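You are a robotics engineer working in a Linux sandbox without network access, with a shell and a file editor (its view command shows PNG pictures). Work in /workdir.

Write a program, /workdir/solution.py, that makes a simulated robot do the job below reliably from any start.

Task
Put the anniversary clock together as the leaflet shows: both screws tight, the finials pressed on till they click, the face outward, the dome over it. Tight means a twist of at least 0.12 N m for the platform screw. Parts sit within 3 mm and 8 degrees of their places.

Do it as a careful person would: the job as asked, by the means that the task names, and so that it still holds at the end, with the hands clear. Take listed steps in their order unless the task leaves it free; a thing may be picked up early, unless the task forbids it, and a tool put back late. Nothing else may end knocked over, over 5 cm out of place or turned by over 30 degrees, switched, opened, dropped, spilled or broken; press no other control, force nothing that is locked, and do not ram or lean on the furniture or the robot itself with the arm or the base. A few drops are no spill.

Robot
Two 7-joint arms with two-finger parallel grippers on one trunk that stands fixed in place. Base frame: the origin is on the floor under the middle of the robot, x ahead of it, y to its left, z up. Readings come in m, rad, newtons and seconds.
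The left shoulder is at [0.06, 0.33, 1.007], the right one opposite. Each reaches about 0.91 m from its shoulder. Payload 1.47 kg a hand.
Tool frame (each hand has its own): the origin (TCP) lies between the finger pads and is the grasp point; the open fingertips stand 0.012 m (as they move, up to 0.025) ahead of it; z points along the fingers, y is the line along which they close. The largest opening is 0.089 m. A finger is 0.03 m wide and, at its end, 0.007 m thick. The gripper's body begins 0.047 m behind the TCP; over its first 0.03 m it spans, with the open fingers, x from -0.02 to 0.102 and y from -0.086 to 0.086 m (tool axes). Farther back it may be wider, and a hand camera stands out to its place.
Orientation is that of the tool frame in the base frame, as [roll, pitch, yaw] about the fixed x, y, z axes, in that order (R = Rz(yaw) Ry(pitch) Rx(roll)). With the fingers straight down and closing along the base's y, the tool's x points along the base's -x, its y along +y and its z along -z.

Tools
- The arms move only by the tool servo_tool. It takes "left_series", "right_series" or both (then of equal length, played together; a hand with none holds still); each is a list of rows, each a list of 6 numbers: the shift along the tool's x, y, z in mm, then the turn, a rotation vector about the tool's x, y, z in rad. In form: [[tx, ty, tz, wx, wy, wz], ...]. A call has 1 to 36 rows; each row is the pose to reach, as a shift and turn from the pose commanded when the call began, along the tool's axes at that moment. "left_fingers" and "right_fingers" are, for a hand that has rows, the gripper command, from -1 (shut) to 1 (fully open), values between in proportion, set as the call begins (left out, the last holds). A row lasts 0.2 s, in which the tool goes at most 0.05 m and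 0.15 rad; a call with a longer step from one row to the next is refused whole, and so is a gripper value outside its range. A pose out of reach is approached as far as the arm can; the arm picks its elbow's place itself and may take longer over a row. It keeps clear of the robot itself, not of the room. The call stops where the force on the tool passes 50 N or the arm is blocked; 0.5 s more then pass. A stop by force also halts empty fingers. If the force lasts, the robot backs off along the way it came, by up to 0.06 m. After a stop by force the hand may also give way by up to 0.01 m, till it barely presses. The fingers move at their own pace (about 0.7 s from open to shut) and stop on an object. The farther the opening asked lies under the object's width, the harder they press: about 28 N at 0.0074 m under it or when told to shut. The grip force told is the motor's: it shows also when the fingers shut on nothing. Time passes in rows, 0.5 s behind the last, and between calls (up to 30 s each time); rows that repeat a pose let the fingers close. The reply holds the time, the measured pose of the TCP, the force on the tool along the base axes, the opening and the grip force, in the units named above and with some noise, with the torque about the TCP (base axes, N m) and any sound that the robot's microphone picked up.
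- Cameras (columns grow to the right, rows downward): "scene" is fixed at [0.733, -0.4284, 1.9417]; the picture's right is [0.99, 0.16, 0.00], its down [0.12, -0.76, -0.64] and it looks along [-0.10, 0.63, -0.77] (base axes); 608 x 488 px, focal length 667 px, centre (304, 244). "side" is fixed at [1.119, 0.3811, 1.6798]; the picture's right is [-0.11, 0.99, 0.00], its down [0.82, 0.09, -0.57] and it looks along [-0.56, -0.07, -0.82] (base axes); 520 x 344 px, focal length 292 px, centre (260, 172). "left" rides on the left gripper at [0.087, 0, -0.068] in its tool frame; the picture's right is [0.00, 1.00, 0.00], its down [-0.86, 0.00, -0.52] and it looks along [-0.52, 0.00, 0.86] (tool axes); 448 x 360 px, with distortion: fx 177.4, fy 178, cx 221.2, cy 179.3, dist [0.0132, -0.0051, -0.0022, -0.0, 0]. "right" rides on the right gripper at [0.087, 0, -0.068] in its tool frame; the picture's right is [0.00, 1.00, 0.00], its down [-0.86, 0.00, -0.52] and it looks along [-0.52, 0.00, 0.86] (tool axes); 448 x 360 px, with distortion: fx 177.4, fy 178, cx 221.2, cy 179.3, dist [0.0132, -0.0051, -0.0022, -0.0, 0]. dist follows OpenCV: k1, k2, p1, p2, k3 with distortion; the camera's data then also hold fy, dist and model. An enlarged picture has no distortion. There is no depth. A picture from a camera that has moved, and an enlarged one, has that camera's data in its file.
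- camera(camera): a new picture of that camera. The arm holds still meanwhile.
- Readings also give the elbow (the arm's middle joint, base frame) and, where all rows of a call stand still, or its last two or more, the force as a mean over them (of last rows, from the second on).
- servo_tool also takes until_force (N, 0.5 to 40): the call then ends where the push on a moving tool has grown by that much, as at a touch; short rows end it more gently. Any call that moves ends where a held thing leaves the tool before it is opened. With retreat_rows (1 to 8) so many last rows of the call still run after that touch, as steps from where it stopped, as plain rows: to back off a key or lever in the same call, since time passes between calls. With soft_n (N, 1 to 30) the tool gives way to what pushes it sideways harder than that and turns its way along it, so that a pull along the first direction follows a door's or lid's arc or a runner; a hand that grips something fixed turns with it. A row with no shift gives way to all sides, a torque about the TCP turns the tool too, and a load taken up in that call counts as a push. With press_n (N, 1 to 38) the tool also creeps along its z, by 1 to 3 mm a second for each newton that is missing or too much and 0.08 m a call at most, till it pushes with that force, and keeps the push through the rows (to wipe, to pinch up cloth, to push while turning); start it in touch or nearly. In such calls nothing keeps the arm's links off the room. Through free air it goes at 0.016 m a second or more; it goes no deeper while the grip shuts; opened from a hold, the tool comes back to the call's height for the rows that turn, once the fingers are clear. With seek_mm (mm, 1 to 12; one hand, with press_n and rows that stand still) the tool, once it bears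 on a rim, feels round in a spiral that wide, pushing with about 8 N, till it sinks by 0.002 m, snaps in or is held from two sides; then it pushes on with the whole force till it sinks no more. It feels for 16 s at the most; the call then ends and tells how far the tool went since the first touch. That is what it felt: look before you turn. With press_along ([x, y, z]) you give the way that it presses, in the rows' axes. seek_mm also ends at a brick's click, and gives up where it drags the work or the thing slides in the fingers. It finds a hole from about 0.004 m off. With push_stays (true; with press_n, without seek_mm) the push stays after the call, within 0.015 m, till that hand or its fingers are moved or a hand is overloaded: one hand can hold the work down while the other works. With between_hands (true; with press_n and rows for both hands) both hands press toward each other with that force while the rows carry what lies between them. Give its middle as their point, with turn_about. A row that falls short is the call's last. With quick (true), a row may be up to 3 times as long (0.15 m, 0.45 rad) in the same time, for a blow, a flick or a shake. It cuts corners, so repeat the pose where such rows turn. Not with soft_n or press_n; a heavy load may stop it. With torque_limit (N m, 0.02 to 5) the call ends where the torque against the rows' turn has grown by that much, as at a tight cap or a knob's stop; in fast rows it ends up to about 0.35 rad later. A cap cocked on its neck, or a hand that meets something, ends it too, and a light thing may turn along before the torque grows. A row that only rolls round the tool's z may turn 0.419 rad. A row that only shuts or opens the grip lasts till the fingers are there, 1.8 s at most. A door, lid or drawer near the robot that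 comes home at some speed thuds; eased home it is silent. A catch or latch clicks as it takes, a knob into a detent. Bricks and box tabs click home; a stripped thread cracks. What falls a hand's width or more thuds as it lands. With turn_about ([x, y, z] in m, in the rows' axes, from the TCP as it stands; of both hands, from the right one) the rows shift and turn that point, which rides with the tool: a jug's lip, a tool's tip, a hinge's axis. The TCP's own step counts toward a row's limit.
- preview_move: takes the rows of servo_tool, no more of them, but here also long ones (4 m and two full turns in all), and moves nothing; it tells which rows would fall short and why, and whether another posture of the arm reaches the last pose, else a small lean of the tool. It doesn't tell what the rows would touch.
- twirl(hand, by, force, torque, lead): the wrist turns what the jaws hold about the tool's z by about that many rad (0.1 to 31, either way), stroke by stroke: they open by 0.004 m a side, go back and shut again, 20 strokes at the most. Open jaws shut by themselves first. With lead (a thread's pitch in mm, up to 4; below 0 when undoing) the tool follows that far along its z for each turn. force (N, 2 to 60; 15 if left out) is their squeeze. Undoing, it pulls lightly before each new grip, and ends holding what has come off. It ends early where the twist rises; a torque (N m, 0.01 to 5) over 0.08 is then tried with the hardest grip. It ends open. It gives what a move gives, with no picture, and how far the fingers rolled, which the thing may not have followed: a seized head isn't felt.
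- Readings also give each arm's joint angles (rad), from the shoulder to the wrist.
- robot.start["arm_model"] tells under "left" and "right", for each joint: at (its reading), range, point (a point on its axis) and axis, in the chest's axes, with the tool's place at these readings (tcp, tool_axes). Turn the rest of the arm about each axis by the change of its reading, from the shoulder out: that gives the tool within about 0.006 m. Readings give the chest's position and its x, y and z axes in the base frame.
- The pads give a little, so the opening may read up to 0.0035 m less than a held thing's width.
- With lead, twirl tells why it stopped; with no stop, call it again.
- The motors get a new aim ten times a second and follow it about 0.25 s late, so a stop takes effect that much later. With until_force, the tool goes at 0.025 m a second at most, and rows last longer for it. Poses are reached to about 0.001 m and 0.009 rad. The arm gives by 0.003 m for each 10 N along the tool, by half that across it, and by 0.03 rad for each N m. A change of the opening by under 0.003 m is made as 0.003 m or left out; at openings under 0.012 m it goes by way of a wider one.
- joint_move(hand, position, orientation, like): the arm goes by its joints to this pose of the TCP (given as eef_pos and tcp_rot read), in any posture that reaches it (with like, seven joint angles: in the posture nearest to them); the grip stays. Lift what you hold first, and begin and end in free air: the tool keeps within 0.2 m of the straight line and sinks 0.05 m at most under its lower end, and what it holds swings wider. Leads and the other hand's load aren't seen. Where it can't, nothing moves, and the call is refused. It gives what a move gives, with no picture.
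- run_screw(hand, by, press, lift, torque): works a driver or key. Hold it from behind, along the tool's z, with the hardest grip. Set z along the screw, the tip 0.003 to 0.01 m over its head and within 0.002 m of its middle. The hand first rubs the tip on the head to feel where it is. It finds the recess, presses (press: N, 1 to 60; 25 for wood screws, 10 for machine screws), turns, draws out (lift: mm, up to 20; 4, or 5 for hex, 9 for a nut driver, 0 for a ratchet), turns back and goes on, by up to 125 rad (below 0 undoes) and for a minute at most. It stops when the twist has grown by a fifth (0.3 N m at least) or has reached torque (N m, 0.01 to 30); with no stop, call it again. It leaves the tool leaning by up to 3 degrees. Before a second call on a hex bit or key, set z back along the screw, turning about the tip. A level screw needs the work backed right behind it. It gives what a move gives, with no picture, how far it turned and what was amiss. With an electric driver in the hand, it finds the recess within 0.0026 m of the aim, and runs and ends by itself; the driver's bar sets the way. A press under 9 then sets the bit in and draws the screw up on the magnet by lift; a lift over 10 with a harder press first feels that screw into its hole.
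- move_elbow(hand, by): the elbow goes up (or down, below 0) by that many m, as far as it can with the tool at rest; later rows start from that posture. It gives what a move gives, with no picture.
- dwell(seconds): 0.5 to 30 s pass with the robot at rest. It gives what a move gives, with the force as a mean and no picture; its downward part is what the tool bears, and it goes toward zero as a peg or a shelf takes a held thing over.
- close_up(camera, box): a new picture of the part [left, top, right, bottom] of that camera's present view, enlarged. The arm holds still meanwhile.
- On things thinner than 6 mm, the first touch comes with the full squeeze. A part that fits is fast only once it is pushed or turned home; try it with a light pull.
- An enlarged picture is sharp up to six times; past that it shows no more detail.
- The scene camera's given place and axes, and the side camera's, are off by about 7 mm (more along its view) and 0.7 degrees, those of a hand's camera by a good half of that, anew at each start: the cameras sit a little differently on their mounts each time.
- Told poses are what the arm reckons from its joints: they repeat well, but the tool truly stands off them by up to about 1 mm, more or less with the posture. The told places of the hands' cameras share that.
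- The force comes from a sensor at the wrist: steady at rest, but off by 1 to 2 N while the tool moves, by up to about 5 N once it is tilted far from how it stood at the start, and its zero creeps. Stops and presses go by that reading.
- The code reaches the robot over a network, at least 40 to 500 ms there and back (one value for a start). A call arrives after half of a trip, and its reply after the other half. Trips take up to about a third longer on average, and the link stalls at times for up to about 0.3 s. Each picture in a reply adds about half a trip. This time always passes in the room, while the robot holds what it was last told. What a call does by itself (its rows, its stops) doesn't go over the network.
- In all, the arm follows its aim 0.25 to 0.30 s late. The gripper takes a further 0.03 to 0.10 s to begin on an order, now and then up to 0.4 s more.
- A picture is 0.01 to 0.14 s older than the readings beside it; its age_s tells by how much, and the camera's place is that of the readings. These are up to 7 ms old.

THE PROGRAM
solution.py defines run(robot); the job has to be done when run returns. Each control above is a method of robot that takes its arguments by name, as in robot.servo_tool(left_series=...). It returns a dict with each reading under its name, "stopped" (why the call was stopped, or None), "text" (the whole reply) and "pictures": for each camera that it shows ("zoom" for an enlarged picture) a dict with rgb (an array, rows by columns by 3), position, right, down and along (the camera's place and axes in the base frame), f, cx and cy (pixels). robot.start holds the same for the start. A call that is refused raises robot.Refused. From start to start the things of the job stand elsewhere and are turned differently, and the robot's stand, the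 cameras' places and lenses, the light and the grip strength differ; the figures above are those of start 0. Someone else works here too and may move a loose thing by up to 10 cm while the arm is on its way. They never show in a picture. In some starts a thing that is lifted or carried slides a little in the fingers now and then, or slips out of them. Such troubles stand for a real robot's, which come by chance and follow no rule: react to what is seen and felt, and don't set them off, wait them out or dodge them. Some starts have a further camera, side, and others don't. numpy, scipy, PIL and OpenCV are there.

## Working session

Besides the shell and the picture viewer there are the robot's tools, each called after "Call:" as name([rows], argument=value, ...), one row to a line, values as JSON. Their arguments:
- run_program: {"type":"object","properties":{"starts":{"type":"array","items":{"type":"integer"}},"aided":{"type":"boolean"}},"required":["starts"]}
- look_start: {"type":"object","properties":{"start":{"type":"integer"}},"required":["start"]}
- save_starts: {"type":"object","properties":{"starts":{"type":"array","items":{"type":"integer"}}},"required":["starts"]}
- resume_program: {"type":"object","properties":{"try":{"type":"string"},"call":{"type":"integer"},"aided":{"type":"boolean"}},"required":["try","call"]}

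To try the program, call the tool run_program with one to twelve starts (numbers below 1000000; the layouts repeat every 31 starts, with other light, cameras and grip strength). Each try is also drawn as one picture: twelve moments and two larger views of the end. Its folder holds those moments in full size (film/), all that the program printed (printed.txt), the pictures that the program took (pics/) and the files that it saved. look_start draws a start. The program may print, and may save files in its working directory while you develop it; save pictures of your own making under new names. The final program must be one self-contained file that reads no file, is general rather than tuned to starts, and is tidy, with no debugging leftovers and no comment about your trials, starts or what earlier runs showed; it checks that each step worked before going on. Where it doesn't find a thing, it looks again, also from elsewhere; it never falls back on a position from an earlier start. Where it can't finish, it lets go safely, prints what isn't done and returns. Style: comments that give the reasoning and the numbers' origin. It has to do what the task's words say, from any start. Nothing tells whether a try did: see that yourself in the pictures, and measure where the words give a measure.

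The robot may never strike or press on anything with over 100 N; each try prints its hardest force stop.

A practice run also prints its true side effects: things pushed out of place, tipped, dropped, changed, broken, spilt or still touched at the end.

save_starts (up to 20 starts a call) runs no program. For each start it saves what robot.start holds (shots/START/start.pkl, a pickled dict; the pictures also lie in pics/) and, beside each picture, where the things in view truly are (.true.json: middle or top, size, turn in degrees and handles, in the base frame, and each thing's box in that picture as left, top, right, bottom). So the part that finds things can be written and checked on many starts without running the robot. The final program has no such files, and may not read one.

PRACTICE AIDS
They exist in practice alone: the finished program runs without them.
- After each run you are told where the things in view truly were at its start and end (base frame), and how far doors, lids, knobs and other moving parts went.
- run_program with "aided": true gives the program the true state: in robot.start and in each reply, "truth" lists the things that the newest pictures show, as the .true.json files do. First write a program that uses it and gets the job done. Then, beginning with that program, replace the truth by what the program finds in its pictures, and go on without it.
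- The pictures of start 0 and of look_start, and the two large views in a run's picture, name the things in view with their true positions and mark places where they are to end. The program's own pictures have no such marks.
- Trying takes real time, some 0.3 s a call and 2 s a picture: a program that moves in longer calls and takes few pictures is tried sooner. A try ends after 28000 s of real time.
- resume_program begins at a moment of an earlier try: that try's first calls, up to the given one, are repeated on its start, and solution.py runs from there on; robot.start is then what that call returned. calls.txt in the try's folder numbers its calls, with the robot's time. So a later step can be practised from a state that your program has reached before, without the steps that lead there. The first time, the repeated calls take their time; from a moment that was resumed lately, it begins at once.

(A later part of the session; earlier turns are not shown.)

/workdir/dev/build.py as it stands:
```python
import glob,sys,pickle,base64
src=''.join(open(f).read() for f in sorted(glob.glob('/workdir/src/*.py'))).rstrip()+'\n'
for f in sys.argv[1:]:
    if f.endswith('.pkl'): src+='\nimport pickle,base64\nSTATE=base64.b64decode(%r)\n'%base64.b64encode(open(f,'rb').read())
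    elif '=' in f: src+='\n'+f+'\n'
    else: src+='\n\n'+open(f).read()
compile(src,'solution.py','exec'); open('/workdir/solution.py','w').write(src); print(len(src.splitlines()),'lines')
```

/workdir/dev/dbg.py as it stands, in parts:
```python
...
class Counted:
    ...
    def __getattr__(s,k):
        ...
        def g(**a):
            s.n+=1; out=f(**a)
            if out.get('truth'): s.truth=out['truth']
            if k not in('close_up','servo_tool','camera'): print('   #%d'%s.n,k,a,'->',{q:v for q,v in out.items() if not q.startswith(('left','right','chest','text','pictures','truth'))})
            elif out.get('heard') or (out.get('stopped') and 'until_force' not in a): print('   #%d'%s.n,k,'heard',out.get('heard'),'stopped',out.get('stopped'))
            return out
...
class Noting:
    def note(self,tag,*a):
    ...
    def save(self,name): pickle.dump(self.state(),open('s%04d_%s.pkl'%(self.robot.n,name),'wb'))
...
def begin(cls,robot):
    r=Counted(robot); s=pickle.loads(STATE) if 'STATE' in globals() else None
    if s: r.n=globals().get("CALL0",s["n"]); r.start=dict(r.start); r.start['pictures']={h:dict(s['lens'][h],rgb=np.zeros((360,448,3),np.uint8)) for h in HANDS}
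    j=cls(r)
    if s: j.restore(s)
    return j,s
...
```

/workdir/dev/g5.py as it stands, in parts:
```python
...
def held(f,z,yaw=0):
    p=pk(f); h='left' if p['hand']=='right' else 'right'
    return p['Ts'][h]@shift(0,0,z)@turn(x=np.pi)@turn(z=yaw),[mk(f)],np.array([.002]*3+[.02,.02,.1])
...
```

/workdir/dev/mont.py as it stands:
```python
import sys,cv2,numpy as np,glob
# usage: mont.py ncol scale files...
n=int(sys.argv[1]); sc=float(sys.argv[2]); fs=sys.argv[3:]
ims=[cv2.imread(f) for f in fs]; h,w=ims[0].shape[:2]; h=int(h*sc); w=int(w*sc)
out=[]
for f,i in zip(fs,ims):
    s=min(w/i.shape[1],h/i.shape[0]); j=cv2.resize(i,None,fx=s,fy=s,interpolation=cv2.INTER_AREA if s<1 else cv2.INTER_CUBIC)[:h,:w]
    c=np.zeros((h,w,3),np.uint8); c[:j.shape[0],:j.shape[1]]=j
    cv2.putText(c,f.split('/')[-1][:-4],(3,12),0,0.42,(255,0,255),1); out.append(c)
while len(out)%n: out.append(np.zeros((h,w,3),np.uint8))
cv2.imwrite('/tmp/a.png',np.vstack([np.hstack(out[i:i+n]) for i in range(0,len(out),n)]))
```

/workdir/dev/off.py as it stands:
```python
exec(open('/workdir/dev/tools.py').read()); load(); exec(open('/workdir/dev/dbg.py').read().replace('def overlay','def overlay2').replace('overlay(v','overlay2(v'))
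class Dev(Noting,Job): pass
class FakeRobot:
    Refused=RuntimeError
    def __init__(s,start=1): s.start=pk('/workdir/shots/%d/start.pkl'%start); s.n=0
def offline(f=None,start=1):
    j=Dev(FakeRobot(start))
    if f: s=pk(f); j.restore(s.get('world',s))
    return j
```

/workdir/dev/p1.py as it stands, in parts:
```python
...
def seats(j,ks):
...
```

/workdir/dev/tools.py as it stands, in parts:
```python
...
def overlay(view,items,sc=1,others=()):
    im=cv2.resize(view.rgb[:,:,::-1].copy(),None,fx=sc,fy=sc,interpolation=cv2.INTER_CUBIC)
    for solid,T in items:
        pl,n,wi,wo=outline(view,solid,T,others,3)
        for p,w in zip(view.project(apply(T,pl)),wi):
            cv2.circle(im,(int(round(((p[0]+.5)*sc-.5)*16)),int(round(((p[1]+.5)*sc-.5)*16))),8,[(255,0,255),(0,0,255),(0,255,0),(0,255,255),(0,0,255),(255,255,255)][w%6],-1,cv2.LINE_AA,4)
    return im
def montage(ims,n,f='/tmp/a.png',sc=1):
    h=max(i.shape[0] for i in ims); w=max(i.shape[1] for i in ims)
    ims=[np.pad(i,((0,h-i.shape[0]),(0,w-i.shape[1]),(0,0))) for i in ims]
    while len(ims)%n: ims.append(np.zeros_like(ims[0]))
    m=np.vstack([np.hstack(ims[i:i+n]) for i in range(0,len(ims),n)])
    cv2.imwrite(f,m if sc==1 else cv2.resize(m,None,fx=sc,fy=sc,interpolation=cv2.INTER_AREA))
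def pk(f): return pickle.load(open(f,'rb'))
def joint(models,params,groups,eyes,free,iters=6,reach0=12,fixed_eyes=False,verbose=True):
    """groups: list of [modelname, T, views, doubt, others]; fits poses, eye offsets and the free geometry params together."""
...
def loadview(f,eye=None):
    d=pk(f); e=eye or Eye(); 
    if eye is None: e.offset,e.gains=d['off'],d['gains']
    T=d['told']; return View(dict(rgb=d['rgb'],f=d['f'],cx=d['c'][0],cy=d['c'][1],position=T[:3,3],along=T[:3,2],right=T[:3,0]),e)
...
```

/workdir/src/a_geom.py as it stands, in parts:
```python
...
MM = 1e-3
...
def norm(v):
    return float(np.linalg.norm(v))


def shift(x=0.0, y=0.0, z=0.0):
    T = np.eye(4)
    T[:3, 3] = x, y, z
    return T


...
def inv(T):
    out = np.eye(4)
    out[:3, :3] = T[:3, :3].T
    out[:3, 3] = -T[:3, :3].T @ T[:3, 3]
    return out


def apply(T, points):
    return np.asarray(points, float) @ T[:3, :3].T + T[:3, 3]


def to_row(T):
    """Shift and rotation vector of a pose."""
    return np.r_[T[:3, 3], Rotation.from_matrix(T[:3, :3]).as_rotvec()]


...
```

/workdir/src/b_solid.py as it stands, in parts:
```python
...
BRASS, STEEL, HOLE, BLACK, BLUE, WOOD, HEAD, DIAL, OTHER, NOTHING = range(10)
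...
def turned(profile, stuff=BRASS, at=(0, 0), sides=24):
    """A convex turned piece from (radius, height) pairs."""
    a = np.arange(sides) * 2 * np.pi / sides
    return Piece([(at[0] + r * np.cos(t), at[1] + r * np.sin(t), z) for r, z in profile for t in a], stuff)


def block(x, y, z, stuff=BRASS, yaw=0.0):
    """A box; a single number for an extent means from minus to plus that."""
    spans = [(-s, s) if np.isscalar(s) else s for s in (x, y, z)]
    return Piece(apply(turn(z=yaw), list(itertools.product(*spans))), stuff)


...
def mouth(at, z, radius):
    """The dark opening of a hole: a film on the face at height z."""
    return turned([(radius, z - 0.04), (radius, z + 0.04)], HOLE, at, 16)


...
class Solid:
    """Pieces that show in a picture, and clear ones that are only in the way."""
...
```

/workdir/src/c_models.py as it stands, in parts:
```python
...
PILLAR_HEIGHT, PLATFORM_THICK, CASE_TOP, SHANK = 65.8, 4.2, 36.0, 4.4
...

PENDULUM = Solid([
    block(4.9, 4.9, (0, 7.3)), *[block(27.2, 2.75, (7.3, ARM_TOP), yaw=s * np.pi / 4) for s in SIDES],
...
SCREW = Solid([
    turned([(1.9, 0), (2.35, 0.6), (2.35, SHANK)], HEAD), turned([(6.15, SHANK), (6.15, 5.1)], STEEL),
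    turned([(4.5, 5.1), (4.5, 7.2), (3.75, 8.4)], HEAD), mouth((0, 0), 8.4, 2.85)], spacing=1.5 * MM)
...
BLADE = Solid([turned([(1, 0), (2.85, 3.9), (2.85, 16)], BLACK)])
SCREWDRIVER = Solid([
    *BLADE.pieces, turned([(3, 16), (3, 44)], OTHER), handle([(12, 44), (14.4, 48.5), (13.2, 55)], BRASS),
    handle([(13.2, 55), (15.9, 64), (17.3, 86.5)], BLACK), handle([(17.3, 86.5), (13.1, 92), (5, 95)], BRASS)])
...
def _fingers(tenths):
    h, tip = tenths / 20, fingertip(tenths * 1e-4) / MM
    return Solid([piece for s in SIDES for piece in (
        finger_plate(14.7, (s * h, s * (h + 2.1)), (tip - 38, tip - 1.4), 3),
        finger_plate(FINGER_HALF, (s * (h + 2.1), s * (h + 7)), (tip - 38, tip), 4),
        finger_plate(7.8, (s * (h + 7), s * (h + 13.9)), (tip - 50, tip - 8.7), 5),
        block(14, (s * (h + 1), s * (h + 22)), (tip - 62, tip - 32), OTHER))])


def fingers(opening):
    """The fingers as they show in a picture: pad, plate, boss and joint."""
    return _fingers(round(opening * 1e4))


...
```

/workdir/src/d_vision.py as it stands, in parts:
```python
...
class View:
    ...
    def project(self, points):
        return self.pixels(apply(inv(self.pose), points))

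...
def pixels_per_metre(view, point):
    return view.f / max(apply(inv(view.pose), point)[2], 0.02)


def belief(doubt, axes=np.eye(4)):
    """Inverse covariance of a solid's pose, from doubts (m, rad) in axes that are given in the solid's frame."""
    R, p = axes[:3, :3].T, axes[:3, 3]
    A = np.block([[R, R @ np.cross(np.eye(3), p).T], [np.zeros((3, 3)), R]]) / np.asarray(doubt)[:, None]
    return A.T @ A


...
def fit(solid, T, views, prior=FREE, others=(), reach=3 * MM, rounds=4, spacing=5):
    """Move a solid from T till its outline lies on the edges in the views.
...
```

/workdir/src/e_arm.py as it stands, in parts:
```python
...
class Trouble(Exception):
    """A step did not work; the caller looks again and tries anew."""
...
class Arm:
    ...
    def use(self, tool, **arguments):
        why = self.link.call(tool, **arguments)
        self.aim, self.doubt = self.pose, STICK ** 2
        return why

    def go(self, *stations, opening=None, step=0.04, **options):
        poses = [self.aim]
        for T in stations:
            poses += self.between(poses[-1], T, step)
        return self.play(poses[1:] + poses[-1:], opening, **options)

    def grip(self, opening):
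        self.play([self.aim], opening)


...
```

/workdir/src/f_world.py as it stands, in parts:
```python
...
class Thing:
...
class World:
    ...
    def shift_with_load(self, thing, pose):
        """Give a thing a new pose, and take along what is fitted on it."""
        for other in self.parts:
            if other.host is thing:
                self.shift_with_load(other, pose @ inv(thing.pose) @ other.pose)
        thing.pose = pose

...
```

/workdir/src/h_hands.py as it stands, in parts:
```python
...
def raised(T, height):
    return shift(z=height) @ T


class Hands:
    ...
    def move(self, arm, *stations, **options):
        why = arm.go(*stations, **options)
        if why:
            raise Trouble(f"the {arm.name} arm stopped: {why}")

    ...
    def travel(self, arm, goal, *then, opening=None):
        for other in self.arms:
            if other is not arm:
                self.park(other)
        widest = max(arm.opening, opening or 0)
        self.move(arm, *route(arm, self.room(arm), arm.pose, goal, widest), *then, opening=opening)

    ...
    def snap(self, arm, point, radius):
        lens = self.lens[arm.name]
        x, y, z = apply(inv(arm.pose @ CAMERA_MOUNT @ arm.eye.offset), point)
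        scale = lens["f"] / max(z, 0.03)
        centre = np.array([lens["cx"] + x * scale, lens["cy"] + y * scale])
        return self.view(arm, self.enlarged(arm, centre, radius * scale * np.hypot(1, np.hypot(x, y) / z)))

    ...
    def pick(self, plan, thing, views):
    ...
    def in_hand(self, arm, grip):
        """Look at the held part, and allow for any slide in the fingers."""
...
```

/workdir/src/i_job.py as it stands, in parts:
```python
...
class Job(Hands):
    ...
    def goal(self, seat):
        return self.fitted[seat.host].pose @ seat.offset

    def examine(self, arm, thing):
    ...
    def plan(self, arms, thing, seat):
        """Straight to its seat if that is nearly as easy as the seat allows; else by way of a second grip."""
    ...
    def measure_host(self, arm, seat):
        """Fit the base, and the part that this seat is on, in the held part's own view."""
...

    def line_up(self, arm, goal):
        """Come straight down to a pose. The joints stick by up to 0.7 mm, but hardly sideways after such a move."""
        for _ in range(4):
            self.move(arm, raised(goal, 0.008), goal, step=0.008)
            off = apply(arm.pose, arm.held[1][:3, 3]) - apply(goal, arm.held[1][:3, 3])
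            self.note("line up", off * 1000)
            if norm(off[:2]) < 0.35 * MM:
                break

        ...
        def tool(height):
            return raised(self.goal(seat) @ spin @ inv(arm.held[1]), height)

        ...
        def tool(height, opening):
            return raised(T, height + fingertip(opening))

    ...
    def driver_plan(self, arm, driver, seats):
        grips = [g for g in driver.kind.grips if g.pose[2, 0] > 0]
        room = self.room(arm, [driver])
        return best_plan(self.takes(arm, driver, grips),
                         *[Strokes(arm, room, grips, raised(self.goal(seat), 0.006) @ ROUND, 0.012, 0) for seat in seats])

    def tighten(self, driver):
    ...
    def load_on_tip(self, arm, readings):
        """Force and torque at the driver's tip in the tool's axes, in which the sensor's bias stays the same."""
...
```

Call:
resume_program(try="runs/025_start1", call=113, aided=true)

```text
start 1: the program crashed; ended at 580 s after 43 calls; force stops 0; side effects: ck driver is still touched; picture: runs/031_start1/film.png
truly, at the start (base frame, m): clock base middle [0.605, 0.03, 0.788], turned 75.0 degrees; pendulum middle [0.699, 0.225, 0.771], turned -103.0 degrees; pendulum weight middle [0.554, 0.402, 0.756], turned 38.0 degrees; pendulum weight middle [0.556, 0.458, 0.756], turned -72.0 degrees; pendulum weight middle [0.644, 0.371, 0.756], turned -66.0 degrees; pendulum weight middle [0.685, 0.451, 0.756], turned -96.0 degrees; pillar middle [0.66, 0.48, 0.781], turned -90.0 degrees; pillar middle [0.66, 0.42, 0.781], turned -90.0 degrees; platform middle [0.751, 0.485, 0.762], turned -68.0 degrees; clock movement middle [0.659, -0.34, 0.769], turned 31.0 degrees; clock face middle [0.765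, 0.315, 0.776], turned -90.0 degrees; clear dome middle [0.721, -0.163, 0.845], turned -113.0 degrees; platform screw middle [0.58, -0.229, 0.752], turned 109.0 degrees; platform screw middle [0.539, -0.291, 0.744], turned 162.0 degrees; finial middle [0.8, -0.317, 0.754], turned -61.0 degrees; finial middle [0.868, -0.168, 0.746], turned 114.0 degrees
truly, at the end (base frame, m): clock base middle [0.604, 0.03, 0.788], turned 76.0 degrees; pendulum middle [0.604, 0.03, 0.797], turned -104.0 degrees; pendulum weight middle [0.554, 0.402, 0.756], turned 38.0 degrees; pendulum weight middle [0.556, 0.458, 0.756], turned -72.0 degrees; pendulum weight middle [0.644, 0.371, 0.756], turned -66.0 degrees; pendulum weight middle [0.685, 0.451, 0.756], turned -96.0 degrees; pillar middle [0.593, -0.011, 0.798], turned -116.0 degrees; platform middle [0.604, 0.03, 0.837], turned -104.0 degrees; clock movement middle [0.659, -0.34, 0.769], turned 31.0 degrees; clock face middle [0.765, 0.315, 0.776], turned -90.0 degrees; clear dome middle [0.721, -0.163, 0.845], turned -113.0 degrees; platform screw middle [0.593, -0.011, 0.836], turned 69.0 degrees; finial middle [0.8, -0.317, 0.754], turned -149.0 degrees; finial middle [0.868, -0.168, 0.746], turned 114.0 degrees; stubby screwdriver middle [0.595, -0.015, 0.899], turned -71.0 degrees; clock board middle [0.68, -0.22, 0.75], turned -90.0 degrees
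134 t=426 platform at True 0.5385 0.0175 [-0.5 -0.4  0.8]
#136 t=429 head 0.0088 [-0.44 -0.4   3.89] [-1.9  0.3  1. ]
   #137 twirl {'hand': 'right', 'by': 6.283185307179586, 'lead': 0.8, 'force': 20, 'torque': 0.05} -> {'stopped': None, 't': 448.3, 'fingers rolled': 6.283, 'strokes': 3}
#137 t=448 twirled None 0.0147 [-0.44  0.5   3.28] 2.4535
   #138 twirl {'hand': 'right', 'by': 6.283185307179586, 'lead': 0.8, 'force': 20, 'torque': 0.05} -> {'stopped': None, 't': 475.0, 'fingers rolled': 6.283, 'strokes': 3}
#138 t=475 twirled None 0.0147 [-0.24  0.5   2.58] 2.4545
   #139 twirl {'hand': 'right', 'by': 6.283185307179586, 'lead': 0.8, 'force': 20, 'torque': 0.05} -> {'stopped': None, 't': 515.8, 'fingers rolled': 6.283, 'strokes': 4}
#139 t=516 twirled None 0.0147 [-0.54  0.9   1.58] -0.635
   #140 twirl {'hand': 'right', 'by': 6.283185307179586, 'lead': 0.8, 'force': 20, 'torque': 0.05} -> {'stopped': None, 't': 540.5, 'fingers rolled': 6.283, 'strokes': 3}
#140 t=540 twirled None 0.0147 [-0.54  1.1   0.98] 1.4596
   #141 twirl {'hand': 'right', 'by': 6.283185307179586, 'lead': 0.8, 'force': 20, 'torque': 0.05} -> {'stopped': 'the twist at the wrist rose to the torque asked for', 't': 551.4, 'fingers rolled': 0.017, 'strokes': 2}
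#141 t=551 twirled the twist at the wrist rose to the torque asked for 0.0147 [-0.54  1.1   0.88] 1.5504
#147 t=564 examine screwdriver [ 589.5 -160.1  761. ] tilt 82.4 0.7869
#149 t=569 last look screwdriver [ 589.5 -160.1  761.2] tilt 82.5 0.7495 0.7593
#152 t=573 grip screwdriver 0.0346 0.036 [-0.62 -0.38 -0.38 -1.51  0.26  2.59]
#155 t=580 in hand screwdriver [593.6 -11.1 898.9] tilt 0.4 0.5094 [ 0.07  0.05  0.51  1.31 12.18 -1.61]
#156 t=580 base base [603.8  29.3 788. ] tilt 0.0 0.3939 [ 0.99  0.39 -0.01  0.01  0.02 -5.25]
Traceback (most recent call last):
  File "solution.py", line 1636, in run
    j.tighten(d); j.save('tight')
    ~~~~~~~~~^^^
  File "solution.py", line 1483, in tighten
    self.drive(plan, seat, start)
    ~~~~~~~~~~^^^^^^^^^^^^^^^^^^^
  File "solution.py", line 1510, in drive
    self.measure_host(arm, seat)
    ~~~~~~~~~~~~~~~~~^^^^^^^^^^^
  File "solution.py", line 1372, in measure_host
    raise Trouble("the base is not where it was")
<run_path>.Trouble: the base is not where it was
```

```bash
cd /workdir/runs/031_start1; head -22 printed.txt | cut -c1-160; python ../../dev/mont.py 3 1.1 n0155*.jpg n0156*.jpg n01[23]*base*.jpg n01[23]*inhand*.jpg n0147*.jpg
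```

```text
#114 t=394 plan screw left 1.4869 right 2.0849 False [    8.5      0.      29.92    -0.   -3141.59    -0.  ]
#118 t=401 examine screw [ 539.2 -290.8  744.3] tilt 3.9 0.6667
#118 t=401 plan screw left 1.4869 right 2.4916 False [    8.5      0.      29.92    -0.   -3141.59    -0.  ]
#120 t=404 last look screw [ 539.  -290.8  744.4] tilt 1.4 0.7075 0.8992
#123 t=408 grip screw 0.009 0.0088 [ 0.11 -0.02 -0.16 -0.64  0.06 -0.55]
#126 t=414 in hand screw [614.9  69.  851. ] tilt 0.3 0.9101 [ 0.13 -0.02  0.55 -0.13 -3.25 -0.  ]
#127 t=414 base base [603.9  28.3 788. ] tilt 0.0 0.8881 [-0.04 -0.19  0.09 -0.    0.08  7.32]
#128 t=416 line up [ 0.3   0.09 -0.37]
#129 t=418 stood True [-0.44  0.85  3.43] [-0.6 -0.2  0.3]
#134 t=426 platform at True 0.5385 0.0175 [-0.5 -0.4  0.8]
#136 t=429 head 0.0088 [-0.44 -0.4   3.89] [-1.9  0.3  1. ]
   #137 twirl {'hand': 'right', 'by': 6.283185307179586, 'lead': 0.8, 'force': 20, 'torque': 0.05} -> {'stopped': None, 't': 448.3, 'fingers rolled': 6.283, 'st
#137 t=448 twirled None 0.0147 [-0.44  0.5   3.28] 2.4535
   #138 twirl {'hand': 'right', 'by': 6.283185307179586, 'lead': 0.8, 'force': 20, 'torque': 0.05} -> {'stopped': None, 't': 475.0, 'fingers rolled': 6.283, 'st
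#138 t=475 twirled None 0.0147 [-0.24  0.5   2.58] 2.4545
   #139 twirl {'hand': 'right', 'by': 6.283185307179586, 'lead': 0.8, 'force': 20, 'torque': 0.05} -> {'stopped': None, 't': 515.8, 'fingers rolled': 6.283, 'st
#139 t=516 twirled None 0.0147 [-0.54  0.9   1.58] -0.635
   #140 twirl {'hand': 'right', 'by': 6.283185307179586, 'lead': 0.8, 'force': 20, 'torque': 0.05} -> {'stopped': None, 't': 540.5, 'fingers rolled': 6.283, 'st
#140 t=540 twirled None 0.0147 [-0.54  1.1   0.98] 1.4596
   #141 twirl {'hand': 'right', 'by': 6.283185307179586, 'lead': 0.8, 'force': 20, 'torque': 0.05} -> {'stopped': 'the twist at the wrist rose to the torque ask
#141 t=551 twirled the twist at the wrist rose to the torque asked for 0.0147 [-0.54  1.1   0.88] 1.5504
#147 t=564 examine screwdriver [ 589.5 -160.1  761. ] tilt 82.4 0.7869
```

View /tmp/a.png

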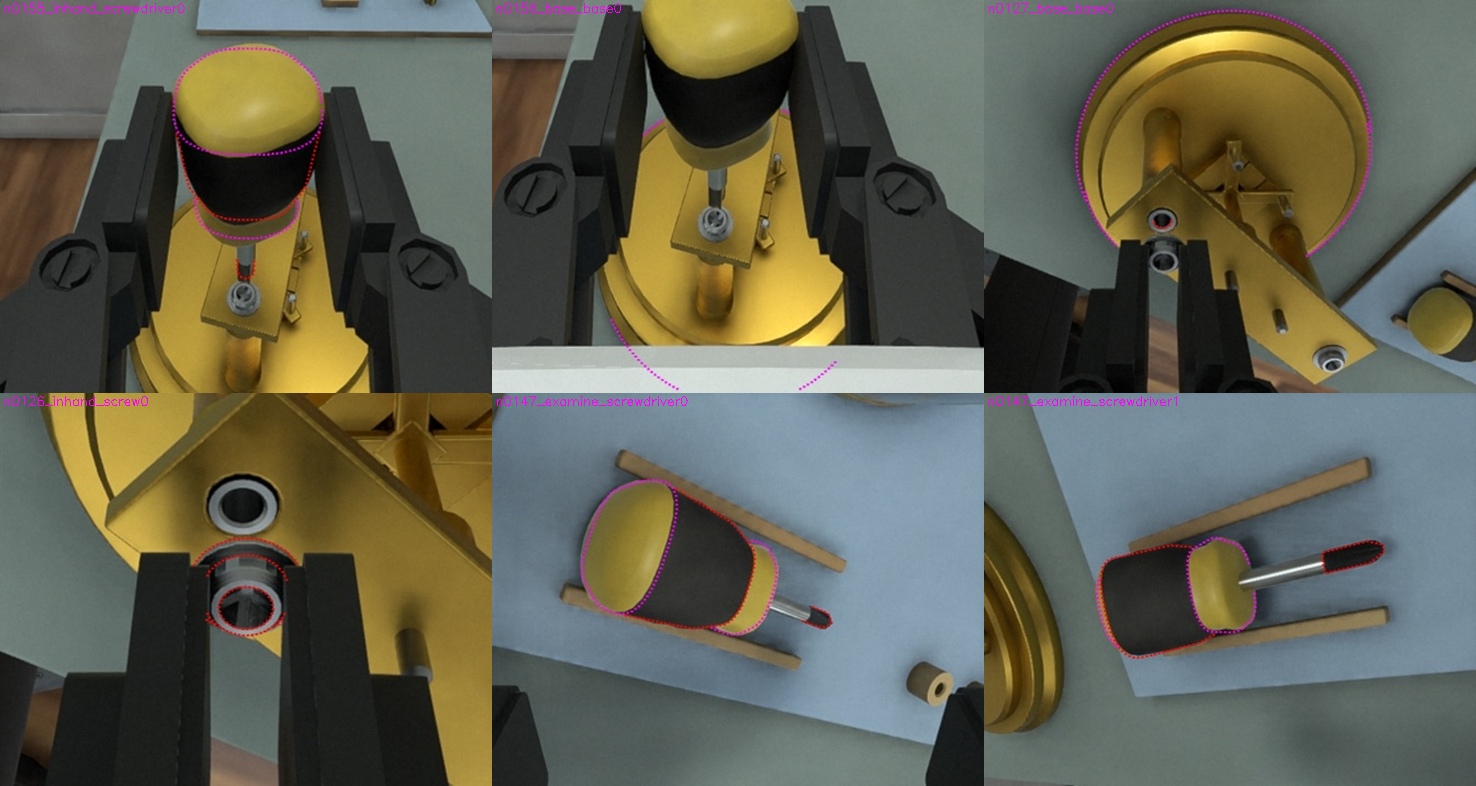

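```bash
cd /workdir; python - <<'EOF'
s=open('src/c_models.py').read()
s=s.replace('''        block(14, (s * (h + 1), s * (h + 22)), (tip - 62, tip - 32), OTHER))])
''','''        block(14, (s * (h + 1), s * (h + 22)), (tip - 62, tip - 32), OTHER))] + [block(32, 54, (-100, -47), OTHER)])
''')
s=s.replace('''"""The fingers as they show in a picture: pad, plate, boss and joint."""''','''"""The fingers as they show in a picture (pad, plate, boss and joint), and the body behind them."""''')
s=s.replace('''PENDULUM = Solid([''','''ROD_END = Solid([turned([(4, SHANK - 0.2), (4, SHANK - 0.1)], STEEL), mouth((0, 0), SHANK - 0.1, 2.65)])

PENDULUM = Solid([''')
open('src/c_models.py','w').write(s)
s=open('src/i_job.py').read()
s=s.replace('''    def line_up(self''','''    def aim_at(self, arm, seat, solid):
        """Correct the clock's place by a close look at a small feature on this seat."""
        base, feature = self.fitted["base"], Thing(solid, self.goal(seat))
        view = self.snap(arm, feature.middle, 0.015)
        view.hidden_by += [(arm.held[0].solid, view.tool @ arm.held[1])]
        pose, share = fit(solid, feature.pose, [view], belief([0.002, 0.002, 1e-5, 1e-4, 1e-4, 1e-4]), reach=2 * MM)
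        self.note("aim", feature, pose, [view], share, (pose - feature.pose)[:3, 3] * 1000)
        if share < 0.4:
            raise Trouble("the screw's place is not where it was")
        self.world.shift_with_load(base, shift(*(pose - feature.pose)[:3, 3]) @ base.pose)

    def line_up(self''')
s=s.replace('''        self.measure_host(arm, seat)
        self.line_up(arm, tool(seat.entry + 0.003))''','''        self.measure_host(arm, seat)
        if seat.kind.name == "screw":
            self.aim_at(arm, seat, ROD_END)
        self.line_up(arm, tool(seat.entry + 0.003))''')
s=s.replace('''        self.measure_host(arm, seat)
        for stroke''','''        self.aim_at(arm, seat, SCREW)
        for stroke''')
open('src/i_job.py','w').write(s)
EOF
ls runs/031_start1/s0*.pkl
cat > dev/e1.py <<'EOF'
def run(robot):
    j,s=begin(Dev,robot)
    d=[p for p in j.world.parts if p.kind.name=='screwdriver'][0]
    j.tighten(d); j.save('tight'); seats(j,[10,11,12])
EOF
python dev/build.py dev/dbg.py dev/p1.py dev/e1.py runs/031_start1/s0143_tighten.pkl KEEP=1
```

```text
runs/031_start1/s0114_seat9.pkl
runs/031_start1/s0143_end.pkl
runs/031_start1/s0143_tighten.pkl
1651 lines
```

Call:
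resume_program(try="runs/031_start1", call=143, aided=true)

```text
start 1: the program crashed; ended at 607 s after 111 calls; force stops 0; side effects: ck driver is still touched; picture: runs/032_start1/film.png
truly, at the start (base frame, m): clock base middle [0.605, 0.03, 0.788], turned 75.0 degrees; pendulum middle [0.699, 0.225, 0.771], turned -103.0 degrees; pendulum weight middle [0.554, 0.402, 0.756], turned 38.0 degrees; pendulum weight middle [0.556, 0.458, 0.756], turned -72.0 degrees; pendulum weight middle [0.644, 0.371, 0.756], turned -66.0 degrees; pendulum weight middle [0.685, 0.451, 0.756], turned -96.0 degrees; pillar middle [0.66, 0.48, 0.781], turned -90.0 degrees; pillar middle [0.66, 0.42, 0.781], turned -90.0 degrees; platform middle [0.751, 0.485, 0.762], turned -68.0 degrees; clock movement middle [0.659, -0.34, 0.769], turned 31.0 degrees; clock face middle [0.765, 0.315, 0.776], turned -90.0 degrees; clear dome middle [0.721, -0.163, 0.845], turned -113.0 degrees; platform screw middle [0.58, -0.229, 0.752], turned 109.0 degrees; platform screw middle [0.539, -0.291, 0.744], turned 162.0 degrees; finial middle [0.8, -0.317, 0.754], turned -61.0 degrees; finial middle [0.868, -0.168, 0.746], turned 114.0 degrees
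truly, at the end (base frame, m): clock base middle [0.604, 0.021, 0.788], turned 78.0 degrees; pendulum middle [0.604, 0.021, 0.797], turned -102.0 degrees; pendulum weight middle [0.554, 0.402, 0.756], turned 38.0 degrees; pendulum weight middle [0.556, 0.458, 0.756], turned -72.0 degrees; pendulum weight middle [0.644, 0.371, 0.756], turned -66.0 degrees; pendulum weight middle [0.685, 0.451, 0.756], turned -96.0 degrees; pillar middle [0.595, -0.021, 0.798], turned -114.0 degrees; platform middle [0.604, 0.021, 0.837], turned -102.0 degrees; clock movement middle [0.659, -0.34, 0.769], turned 31.0 degrees; clock face middle [0.765, 0.315, 0.776], turned -90.0 degrees; clear dome middle [0.721, -0.163, 0.845], turned -113.0 degrees; platform screw middle [0.595, -0.02, 0.836], turned 64.0 degrees; finial middle [0.8, -0.317, 0.754], turned -149.0 degrees; finial middle [0.868, -0.168, 0.746], turned 114.0 degrees; stubby screwdriver middle [0.598, -0.021, 0.893], turned -113.0 degrees; clock board middle [0.68, -0.22, 0.75], turned -90.0 degrees
.07]
#222 t=562 stroke 8 [ 2.79  1.34 -4.24]
#222 t=562 loads [0.05]
#223 t=563 stroke 9 [ 2.81  1.23 -3.94]
#223 t=563 loads [0.11]
#224 t=564 stroke 10 [ 3.01  1.24 -4.08]
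#224 t=564 loads [0.03]
#225 t=565 stroke 11 [ 3.39  0.74 -4.13]
#225 t=565 loads [0.08]
#226 t=566 stroke 12 [ 4.32 -1.12 -4.03]
#226 t=566 loads [0.06]
#227 t=567 stroke 13 [ 4.44 -1.28 -4.02]
#227 t=567 loads [0.09]
#228 t=568 stroke 14 [ 5.65 -3.13 -3.98]
#228 t=568 loads [0.07]
#230 t=576 line up [-0.13 -0.37  0.59]
#231 t=578 line up [ 0.59  0.33 -0.41]
#232 t=579 line up [ 0.59  0.23 -0.01]
#233 t=581 line up [ 0.29 -0.07  0.09]
   #234 dwell {'seconds': 0.5} -> {'stopped': None, 't': 582.0}
   #235 dwell {'seconds': 0.5} -> {'stopped': None, 't': 583.1}
   #236 dwell {'seconds': 0.5} -> {'stopped': None, 't': 584.2}
   #237 dwell {'seconds': 0.5} -> {'stopped': None, 't': 585.3}
#237 t=585 loads [-0.    0.01  0.04  0.04  0.06]
#239 t=590 stroke 0 [ 1.57  0.31 -3.88]
#239 t=590 loads [0.07]
#240 t=591 stroke 1 [ 1.94  0.67 -4.11]
#240 t=591 loads [0.05]
#241 t=592 stroke 2 [ 2.22  1.01 -3.87]
#241 t=592 loads [0.1]
#242 t=593 stroke 3 [ 2.3   1.21 -3.84]
#242 t=593 loads [0.05]
#243 t=595 stroke 4 [ 2.54  1.03 -3.94]
#243 t=595 loads [0.08]
#244 t=596 stroke 5 [ 2.71  1.51 -3.99]
#244 t=596 loads [0.03]
#245 t=597 stroke 6 [ 2.91  1.51 -4.09]
#245 t=597 loads [0.06]
#246 t=598 stroke 7 [ 3.06  1.44 -4.22]
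#246 t=598 loads [0.04]
#247 t=600 stroke 8 [ 3.07  1.27 -4.09]
#247 t=600 loads [0.08]
#248 t=600 stroke 9 [ 3.17  1.28 -4.06]
#248 t=600 loads [0.04]
#249 t=601 stroke 10 [ 3.25  1.12 -4.11]
#249 t=601 loads [0.04]
#250 t=602 stroke 11 [ 3.79  0.27 -4.06]
#250 t=602 loads [0.05]
#251 t=603 stroke 12 [ 4.64 -0.56 -4.21]
#251 t=603 loads [0.04]
#252 t=604 stroke 13 [ 4.71 -0.99 -4.13]
#252 t=604 loads [0.06]
#253 t=605 stroke 14 [ 6.26 -3.19 -3.94]
#253 t=605 loads [0.03]
Traceback (most recent call last):
  File "solution.py", line 1646, in run
    j.tighten(d); j.save('tight'); seats(j,[10,11,12])
    ~~~~~~~~~^^^
  File "solution.py", line 1498, in tighten
    self.drive(plan, seat, start)
    ~~~~~~~~~~^^^^^^^^^^^^^^^^^^^
  File "solution.py", line 1542, in drive
    raise Trouble("the screw does not get tight")
<run_path>.Trouble: the screw does not get tight
```

```bash
cd /workdir/runs/032_start1; grep -v dwell printed.txt | head -82 | cut -c1-130 | awk '/stroke/{printf "%s ", $0; next} {sub(/^#[0-9]+ t=[0-9]+ loads/,""); print}'; python ../../dev/mont.py 3 1.1 n*aim*.jpg n*inhand*.jpg n*last*.jpg
```

```text
#147 t=451 examine screwdriver [ 589.7 -160.1  760.9] tilt 82.2 0.7138
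#149 t=456 last look screwdriver [ 589.6 -160.2  761.2] tilt 82.5 0.6967 0.7485
#152 t=461 grip screwdriver 0.0346 0.036 [-0.12 -0.18 -0.08 -1.67 -2.9  -0.17]
#155 t=467 in hand screwdriver [593.  -12.8 898.9] tilt 0.1 0.5092 [ 0.07  0.04  0.52  1.36  4.94 -1.71]
#156 t=467 aim board [593.2 -12.6 835.6] tilt 0.0 0.7959 [-0.14 -0.22  0.  ]
#157 t=469 line up [-0.28  0.46  0.36]
#158 t=470 line up [0.02 0.96 0.26]
#159 t=472 line up [0.56 0.24 0.39]
#160 t=473 line up [ 0.18 -0.06  0.09]
 [-0.05 -0.06 -0.03 -0.02 -0.02]
#166 t=482 stroke 0 [ 0.17  1.49 -1.99]  [-0.04]
#167 t=483 stroke 1 [ 0.37  1.59 -2.01]  [0.02]
#168 t=484 stroke 2 [ 0.58  1.59 -1.79]  [0.12]
#169 t=485 stroke 3 [ 1.02  1.73 -1.79]  [0.09]
#170 t=487 stroke 4 [ 1.2   2.09 -1.71]  [0.02]
#171 t=488 stroke 5 [ 1.89  2.21 -2.17]  [-0.01]
#172 t=489 stroke 6 [ 2.45  2.02 -2.7 ]  [0.08]
#173 t=491 stroke 7 [ 2.98  1.9  -2.58]  [0.07]
#174 t=492 stroke 8 [ 2.99  1.77 -2.69]  [0.04]
#175 t=493 stroke 9 [ 2.99  1.83 -2.62]  [0.05]
#176 t=493 stroke 10 [ 2.77  1.79 -2.56]  [0.01]
#177 t=494 stroke 11 [ 2.95  1.67 -2.51]  [0.04]
#178 t=495 stroke 12 [ 2.89  1.65 -2.54]  [0.05]
#179 t=496 stroke 13 [ 2.89  1.67 -2.58]  [0.02]
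#180 t=497 stroke 14 [ 3.    1.46 -2.93]  [0.06]
#182 t=505 line up [-0.03 -0.75  0.05]
#183 t=507 line up [0.24 0.14 0.79]
 [ 0.02 -0.    0.01  0.01 -0.  ]
#189 t=516 stroke 0 [ 1.6   0.46 -3.72]  [-0.02]
#190 t=517 stroke 1 [ 2.08  0.33 -3.66]  [0.02]
#191 t=518 stroke 2 [ 2.37  0.2  -3.61]  [0.03]
#192 t=519 stroke 3 [ 2.38  0.09 -3.43]  [0.02]
#193 t=521 stroke 4 [ 2.91  0.4  -3.82]  [0.05]
#194 t=522 stroke 5 [ 3.11  0.42 -3.78]  [0.1]
#195 t=523 stroke 6 [ 3.44  0.45 -3.64]  [0.04]
#196 t=524 stroke 7 [ 3.3   0.13 -3.74]  [-0.]
#197 t=526 stroke 8 [ 3.65  0.31 -3.62]  [0.03]
#198 t=526 stroke 9 [ 3.7   0.34 -3.59]  [0.03]
#199 t=527 stroke 10 [ 3.37  0.27 -3.83]  [0.04]
#200 t=528 stroke 11 [ 3.79 -0.07 -3.79]  [0.03]
#201 t=529 stroke 12 [ 4.63 -1.02 -3.64]  [0.03]
#202 t=530 stroke 13 [ 4.77 -1.1  -3.66]  [0.04]
#203 t=531 stroke 14 [ 4.88 -1.21 -3.62]  [0.01]
#205 t=539 line up [ 0.78 -0.12  0.04]
#206 t=541 line up [0.25 0.38 0.34]
#207 t=542 line up [0.1  0.38 0.14]
#208 t=544 line up [ 0.05  0.28 -0.26]
 [-0.03 -0.   -0.01 -0.   -0.  ]
#214 t=552 stroke 0 [ 1.5   0.28 -3.95]  [-0.02]
#215 t=554 stroke 1 [ 1.8   0.47 -4.11]  [0.04]
```

View /tmp/a.png

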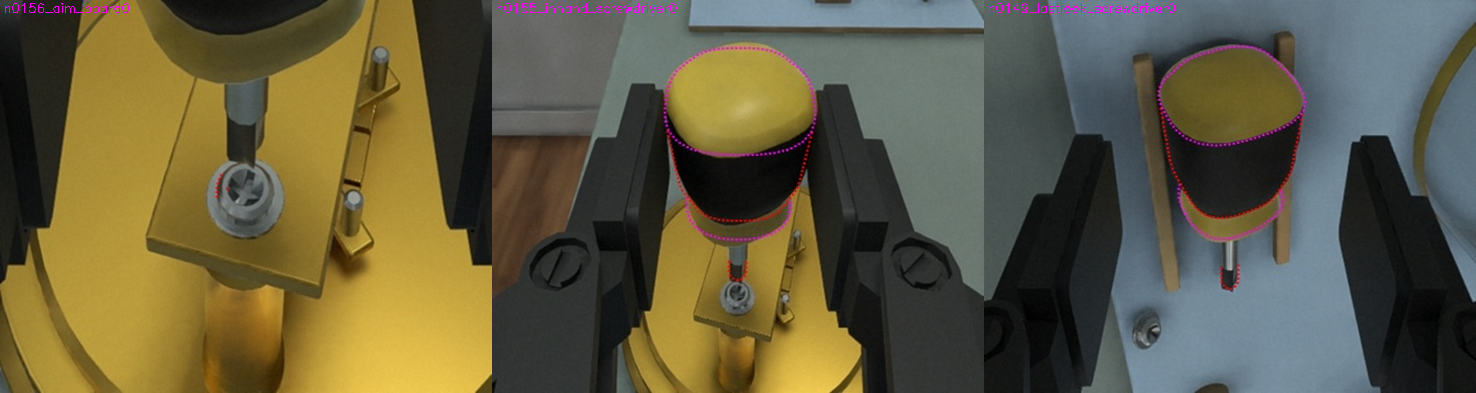

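```bash
cd /workdir; cat > /tmp/t.py <<'EOF'
exec(open('/workdir/dev/off.py').read())
R='/workdir/runs/032_start1/'
a=pk(R+'n0155_inhand_screwdriver0.pkl'); b=pk(R+'n0156_aim_board0.pkl'); va=loadview(R+'n0155_inhand_screwdriver0.pkl'); vb=loadview(R+'n0156_aim_board0.pkl')
H=inv(va.tool)@a['T']; print(to_row(H)*1000, va.tool[:3,2])
T=vb.tool@H
T2,sh=fit(BLADE,T,[vb],belief([.002,.002,1e-5,1e-4,1e-4,1e-4]),reach=2*MM); print(to_row(inv(vb.tool)@T2)*1000,sh)
def crop(v,items,p,r,sc=4):
    c=v.project(p).astype(int); s=int(pixels_per_metre(v,p)*r); im=overlay(v,items,sc)
    return cv2.resize(im[max(c[1]-s,0)*sc:(c[1]+s)*sc,max(c[0]-s,0)*sc:(c[0]+s)*sc],(480,480),interpolation=cv2.INTER_AREA)
ims=[crop(vb,[(SCREWDRIVER,T),(SCREW,b['T'])],T[:3,3],.016,2)]
for f in ('n0147_examine_screwdriver0.pkl','n0147_examine_screwdriver1.pkl'):
    v=loadview(R+f); d=pk(R+f); ims.append(crop(v,[(SCREWDRIVER,d['T'])],apply(d['T'],[0,0,.045]),.055,2))
montage(ims,3)
EOF
python /tmp/t.py
```

```text
[ -75.1     0.15   33.82    2.47 1700.81   -0.13] [-0.01  0.99 -0.13]
[ -75.23    0.24   32.85    2.47 1700.81   -0.13] 0.5675675675675675
```

View /tmp/a.png

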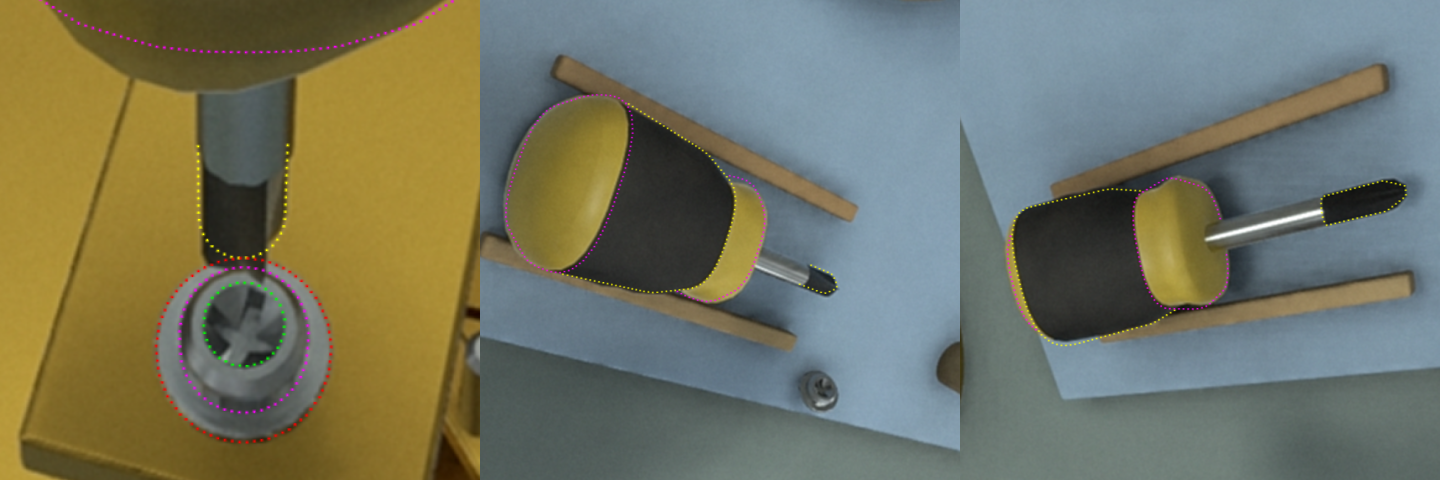

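```bash
cd /workdir; cat > dev/e1.py <<'EOF'
def run(robot):
    j,s=begin(Dev,robot)
    d=[p for p in j.world.parts if p.kind.name=='screwdriver'][0]; Q=j.seats[8:10]
    arm=j.arms[0]; views=j.examine(arm,d); plan=j.driver_plan(arm,d,Q); j.pick(plan,d,views)
    for q,(seat,start) in enumerate(zip(Q,plan.poses[1:])):
        spin=inv(raised(j.goal(seat),.006))@start
        tool=lambda h: raised(j.goal(seat)@spin@inv(arm.held[1]),h+SCREW.high[2])
        j.travel(arm,tool(.03),tool(.012)); j.in_hand(arm,plan.grip); j.aim_at(arm,seat,SCREW)
        for _ in range(2):
            v=j.snap(arm,apply(arm.pose,arm.held[1][:3,3]),.015); pads=inv(arm.held[1])@shift(*apply(arm.held[1],plan.grip.point))
            T,sh=fit(BLADE,v.tool@arm.held[1],[v],belief([1e-4,1e-4,1e-4,.005,.04,1e-3],pads),reach=2*MM); print('blade',to_row(arm.held[1])*1000,to_row(inv(v.tool)@T)*1000,sh)
            arm.held=d,inv(v.tool)@T
        j.line_up(arm,tool(.003)); j.save('hover')
        def st(n):
            v=j.snap(arm,apply(j.goal(seat),[0,0,.010]),.011); cv2.imwrite('q%d%s.png'%(q,n),overlay(v,[(BLADE,v.tool@arm.held[1])]))
            t=j.robot.truth; t=t['things'] if isinstance(t,dict) else t
            y=[x['yaw'] for x in t if x['name']=='platform screw' and norm(np.array(x['centre'])-j.goal(seat)[:3,3])<.02]
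            L=j.load_on_tip(arm,1)-zero; R=(arm.pose@arm.held[1])[:3,:3]
            print(n,(apply(arm.pose,arm.held[1][:3,3])-apply(j.goal(seat),[0,0,.0084]))@R*1000,L[:3]@arm.held[1][:3,:3],'tz %.2f'%(L[3:]@arm.held[1][:3,2]),y,[(x['tilt']) for x in t if 'driver' in x['name']])
        j.note=lambda *a:None
        zero=j.load_on_tip(arm,3)
        st('a'); arm.go(tool(-.006),step=.001,until_force=4); st('b')
        down=[float(v) for v in -arm.pose[2,:3]]; tip=[float(v) for v in arm.held[1][:3,3]]
        for k in range(15):
            arm.use('servo_tool',**{arm.name+'_series':[[0,0,0]+[v*a*(k>0) for v in down] for a in (.04,.08,.12)]},press_n=9,press_along=down,turn_about=tip,push_stays=True); st('s%02d'%k)
            if (j.load_on_tip(arm,1)-zero)[3:]@arm.held[1][:3,2]>.25: break
        j.move(arm,raised(arm.aim,.006),raised(arm.aim,.016),step=.004)
EOF
sed -i "s/if k not in('close_up','servo_tool','camera')/if k not in('close_up','servo_tool','camera','dwell')/" dev/dbg.py
python dev/build.py dev/dbg.py dev/p1.py dev/e1.py runs/031_start1/s0143_tighten.pkl KEEP=1
```

```text
1674 lines
```

Call:
resume_program(try="runs/031_start1", call=143, aided=true)

```text
start 1: the program crashed; ended at 514 s after 55 calls; force stops 0; side effects: ck driver is still touched; picture: runs/033_start1/film.png
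truly, at the start (base frame, m): clock base middle [0.605, 0.03, 0.788], turned 75.0 degrees; pendulum middle [0.699, 0.225, 0.771], turned -103.0 degrees; pendulum weight middle [0.554, 0.402, 0.756], turned 38.0 degrees; pendulum weight middle [0.556, 0.458, 0.756], turned -72.0 degrees; pendulum weight middle [0.644, 0.371, 0.756], turned -66.0 degrees; pendulum weight middle [0.685, 0.451, 0.756], turned -96.0 degrees; pillar middle [0.66, 0.48, 0.781], turned -90.0 degrees; pillar middle [0.66, 0.42, 0.781], turned -90.0 degrees; platform middle [0.751, 0.485, 0.762], turned -68.0 degrees; clock movement middle [0.659, -0.34, 0.769], turned 31.0 degrees; clock face middle [0.765, 0.315, 0.776], turned -90.0 degrees; clear dome middle [0.721, -0.163, 0.845], turned -113.0 degrees; platform screw middle [0.58, -0.229, 0.752], turned 109.0 degrees; platform screw middle [0.539, -0.291, 0.744], turned 162.0 degrees; finial middle [0.8, -0.317, 0.754], turned -61.0 degrees; finial middle [0.868, -0.168, 0.746], turned 114.0 degrees
truly, at the end (base frame, m): clock base middle [0.604, 0.028, 0.788], turned 76.0 degrees; pendulum middle [0.603, 0.028, 0.797], turned -104.0 degrees; pendulum weight middle [0.554, 0.402, 0.756], turned 38.0 degrees; pendulum weight middle [0.556, 0.458, 0.756], turned -72.0 degrees; pendulum weight middle [0.644, 0.371, 0.756], turned -66.0 degrees; pendulum weight middle [0.685, 0.451, 0.756], turned -96.0 degrees; pillar middle [0.615, 0.069, 0.798], turned -119.0 degrees; pillar middle [0.593, -0.013, 0.798], turned -117.0 degrees; platform middle [0.604, 0.029, 0.837], turned -104.0 degrees; clock movement middle [0.659, -0.34, 0.769], turned 31.0 degrees; clock face middle [0.765, 0.315, 0.776], turned -90.0 degrees; clear dome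 middle [0.721, -0.163, 0.845], turned -113.0 degrees; platform screw middle [0.559, -0.221, 0.752], turned -163.0 degrees; finial middle [0.8, -0.317, 0.754], turned -149.0 degrees; finial middle [0.868, -0.168, 0.746], turned 114.0 degrees; stubby screwdriver middle [0.613, 0.066, 0.901], turned -130.0 degrees
#148 t=457 examine screwdriver [ 589.1 -159.6  760.1] tilt 82.1 0.7379
#150 t=462 last look screwdriver [ 588.9 -160.   760.9] tilt 82.6 0.674 0.7346
#153 t=467 grip screwdriver 0.0346 0.036 [ 0.31  0.03 -0.1  -0.05  3.09 -1.37]
#156 t=474 in hand screwdriver [594.4 -12.8 898.4] tilt 1.4 0.4843 [ 0.03  0.06  0.47  1.56 20.77 -5.94]
#157 t=474 aim board [592.5 -12.4 835.6] tilt 0.0 0.8039 [-0.77 -0.    0.  ]
blade [ -75.61    0.5    34.54    6.2  1710.64   -3.14] [ -75.89    0.6    32.6     5.54 1684.97   -4.51] 0.5675675675675675
blade [ -75.89    0.6    32.6     5.54 1684.97   -4.51] [ -75.89    0.65   32.58    5.26 1684.63   -5.18] 0.5675675675675675
#160 t=476 line up [0.14 0.19 0.05]
a [-0.06 -0.02  3.19] [0.02 0.06 0.07] tz 0.01 [69.0] [83]
b [-0.99 -0.36 -2.05] [-0.79 -0.24  1.66] tz -0.03 [69.0] [83]
s00 [-0.71 -0.4  -1.96] [-0.51 -1.49  8.26] tz -0.00 [69.0] [84]
s01 [-0.99 -0.63 -2.09] [ 0.75 -0.83  7.78] tz 0.06 [69.0] [83]
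s02 [-0.73 -0.23 -2.28] [ 0.77 -1.11  7.88] tz 0.05 [69.0] [83]
s03 [-0.76 -0.33 -2.39] [ 2.06 -1.63  9.3 ] tz 0.01 [69.0] [84]
s04 [-0.91 -0.6  -2.17] [ 2.25 -1.35 10.41] tz -0.05 [69.0] [84]
s05 [-1.07 -0.35 -2.19] [ 2.07 -0.49 10.  ] tz 0.02 [69.0] [83]
s06 [-0.93 -0.53 -2.44] [ 2.4  -0.39  9.7 ] tz -0.05 [69.0] [83]
s07 [-0.97 -0.51 -2.34] [ 2.57 -1.    9.7 ] tz -0.02 [69.0] [83]
s08 [-0.89 -0.63 -2.64] [ 1.04 -0.5   8.48] tz -0.07 [70.0] [83]
s09 [-1.22 -0.34 -3.4 ] [ 1.67 -0.    8.39] tz 0.08 [70.0] [83]
s10 [-0.88 -0.7  -3.37] [0.79 0.   8.38] tz 0.11 [67.0] [83]
s11 [-0.86 -0.79 -3.64] [ 0.93  1.   10.08] tz 0.13 [60.0] [83]
s12 [-1.16 -0.85 -3.35] [ 0.55  0.95 10.58] tz 0.24 [54.0] [84]
s13 [-1.2  -0.68 -3.45] [1.13 0.88 8.79] tz 0.27 [47.0] [83]
Traceback (most recent call last):
  File "solution.py", line 1650, in run
    j.travel(arm,tool(.03),tool(.012)); j.in_hand(arm,plan.grip); j.aim_at(arm,seat,SCREW)
                                                                  ~~~~~~~~^^^^^^^^^^^^^^^^
  File "solution.py", line 1391, in aim_at
    raise Trouble("the screw's place is not where it was")
<run_path>.Trouble: the screw's place is not where it was
```

```bash
cd /workdir/runs/033_start1; python ../../dev/mont.py 4 0.75 q0a.png q0b.png q0s04.png q0s08.png q0s09.png q0s13.png n0157*aim*.jpg n0156*inhand*.jpg
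```

```text
(no output)
```

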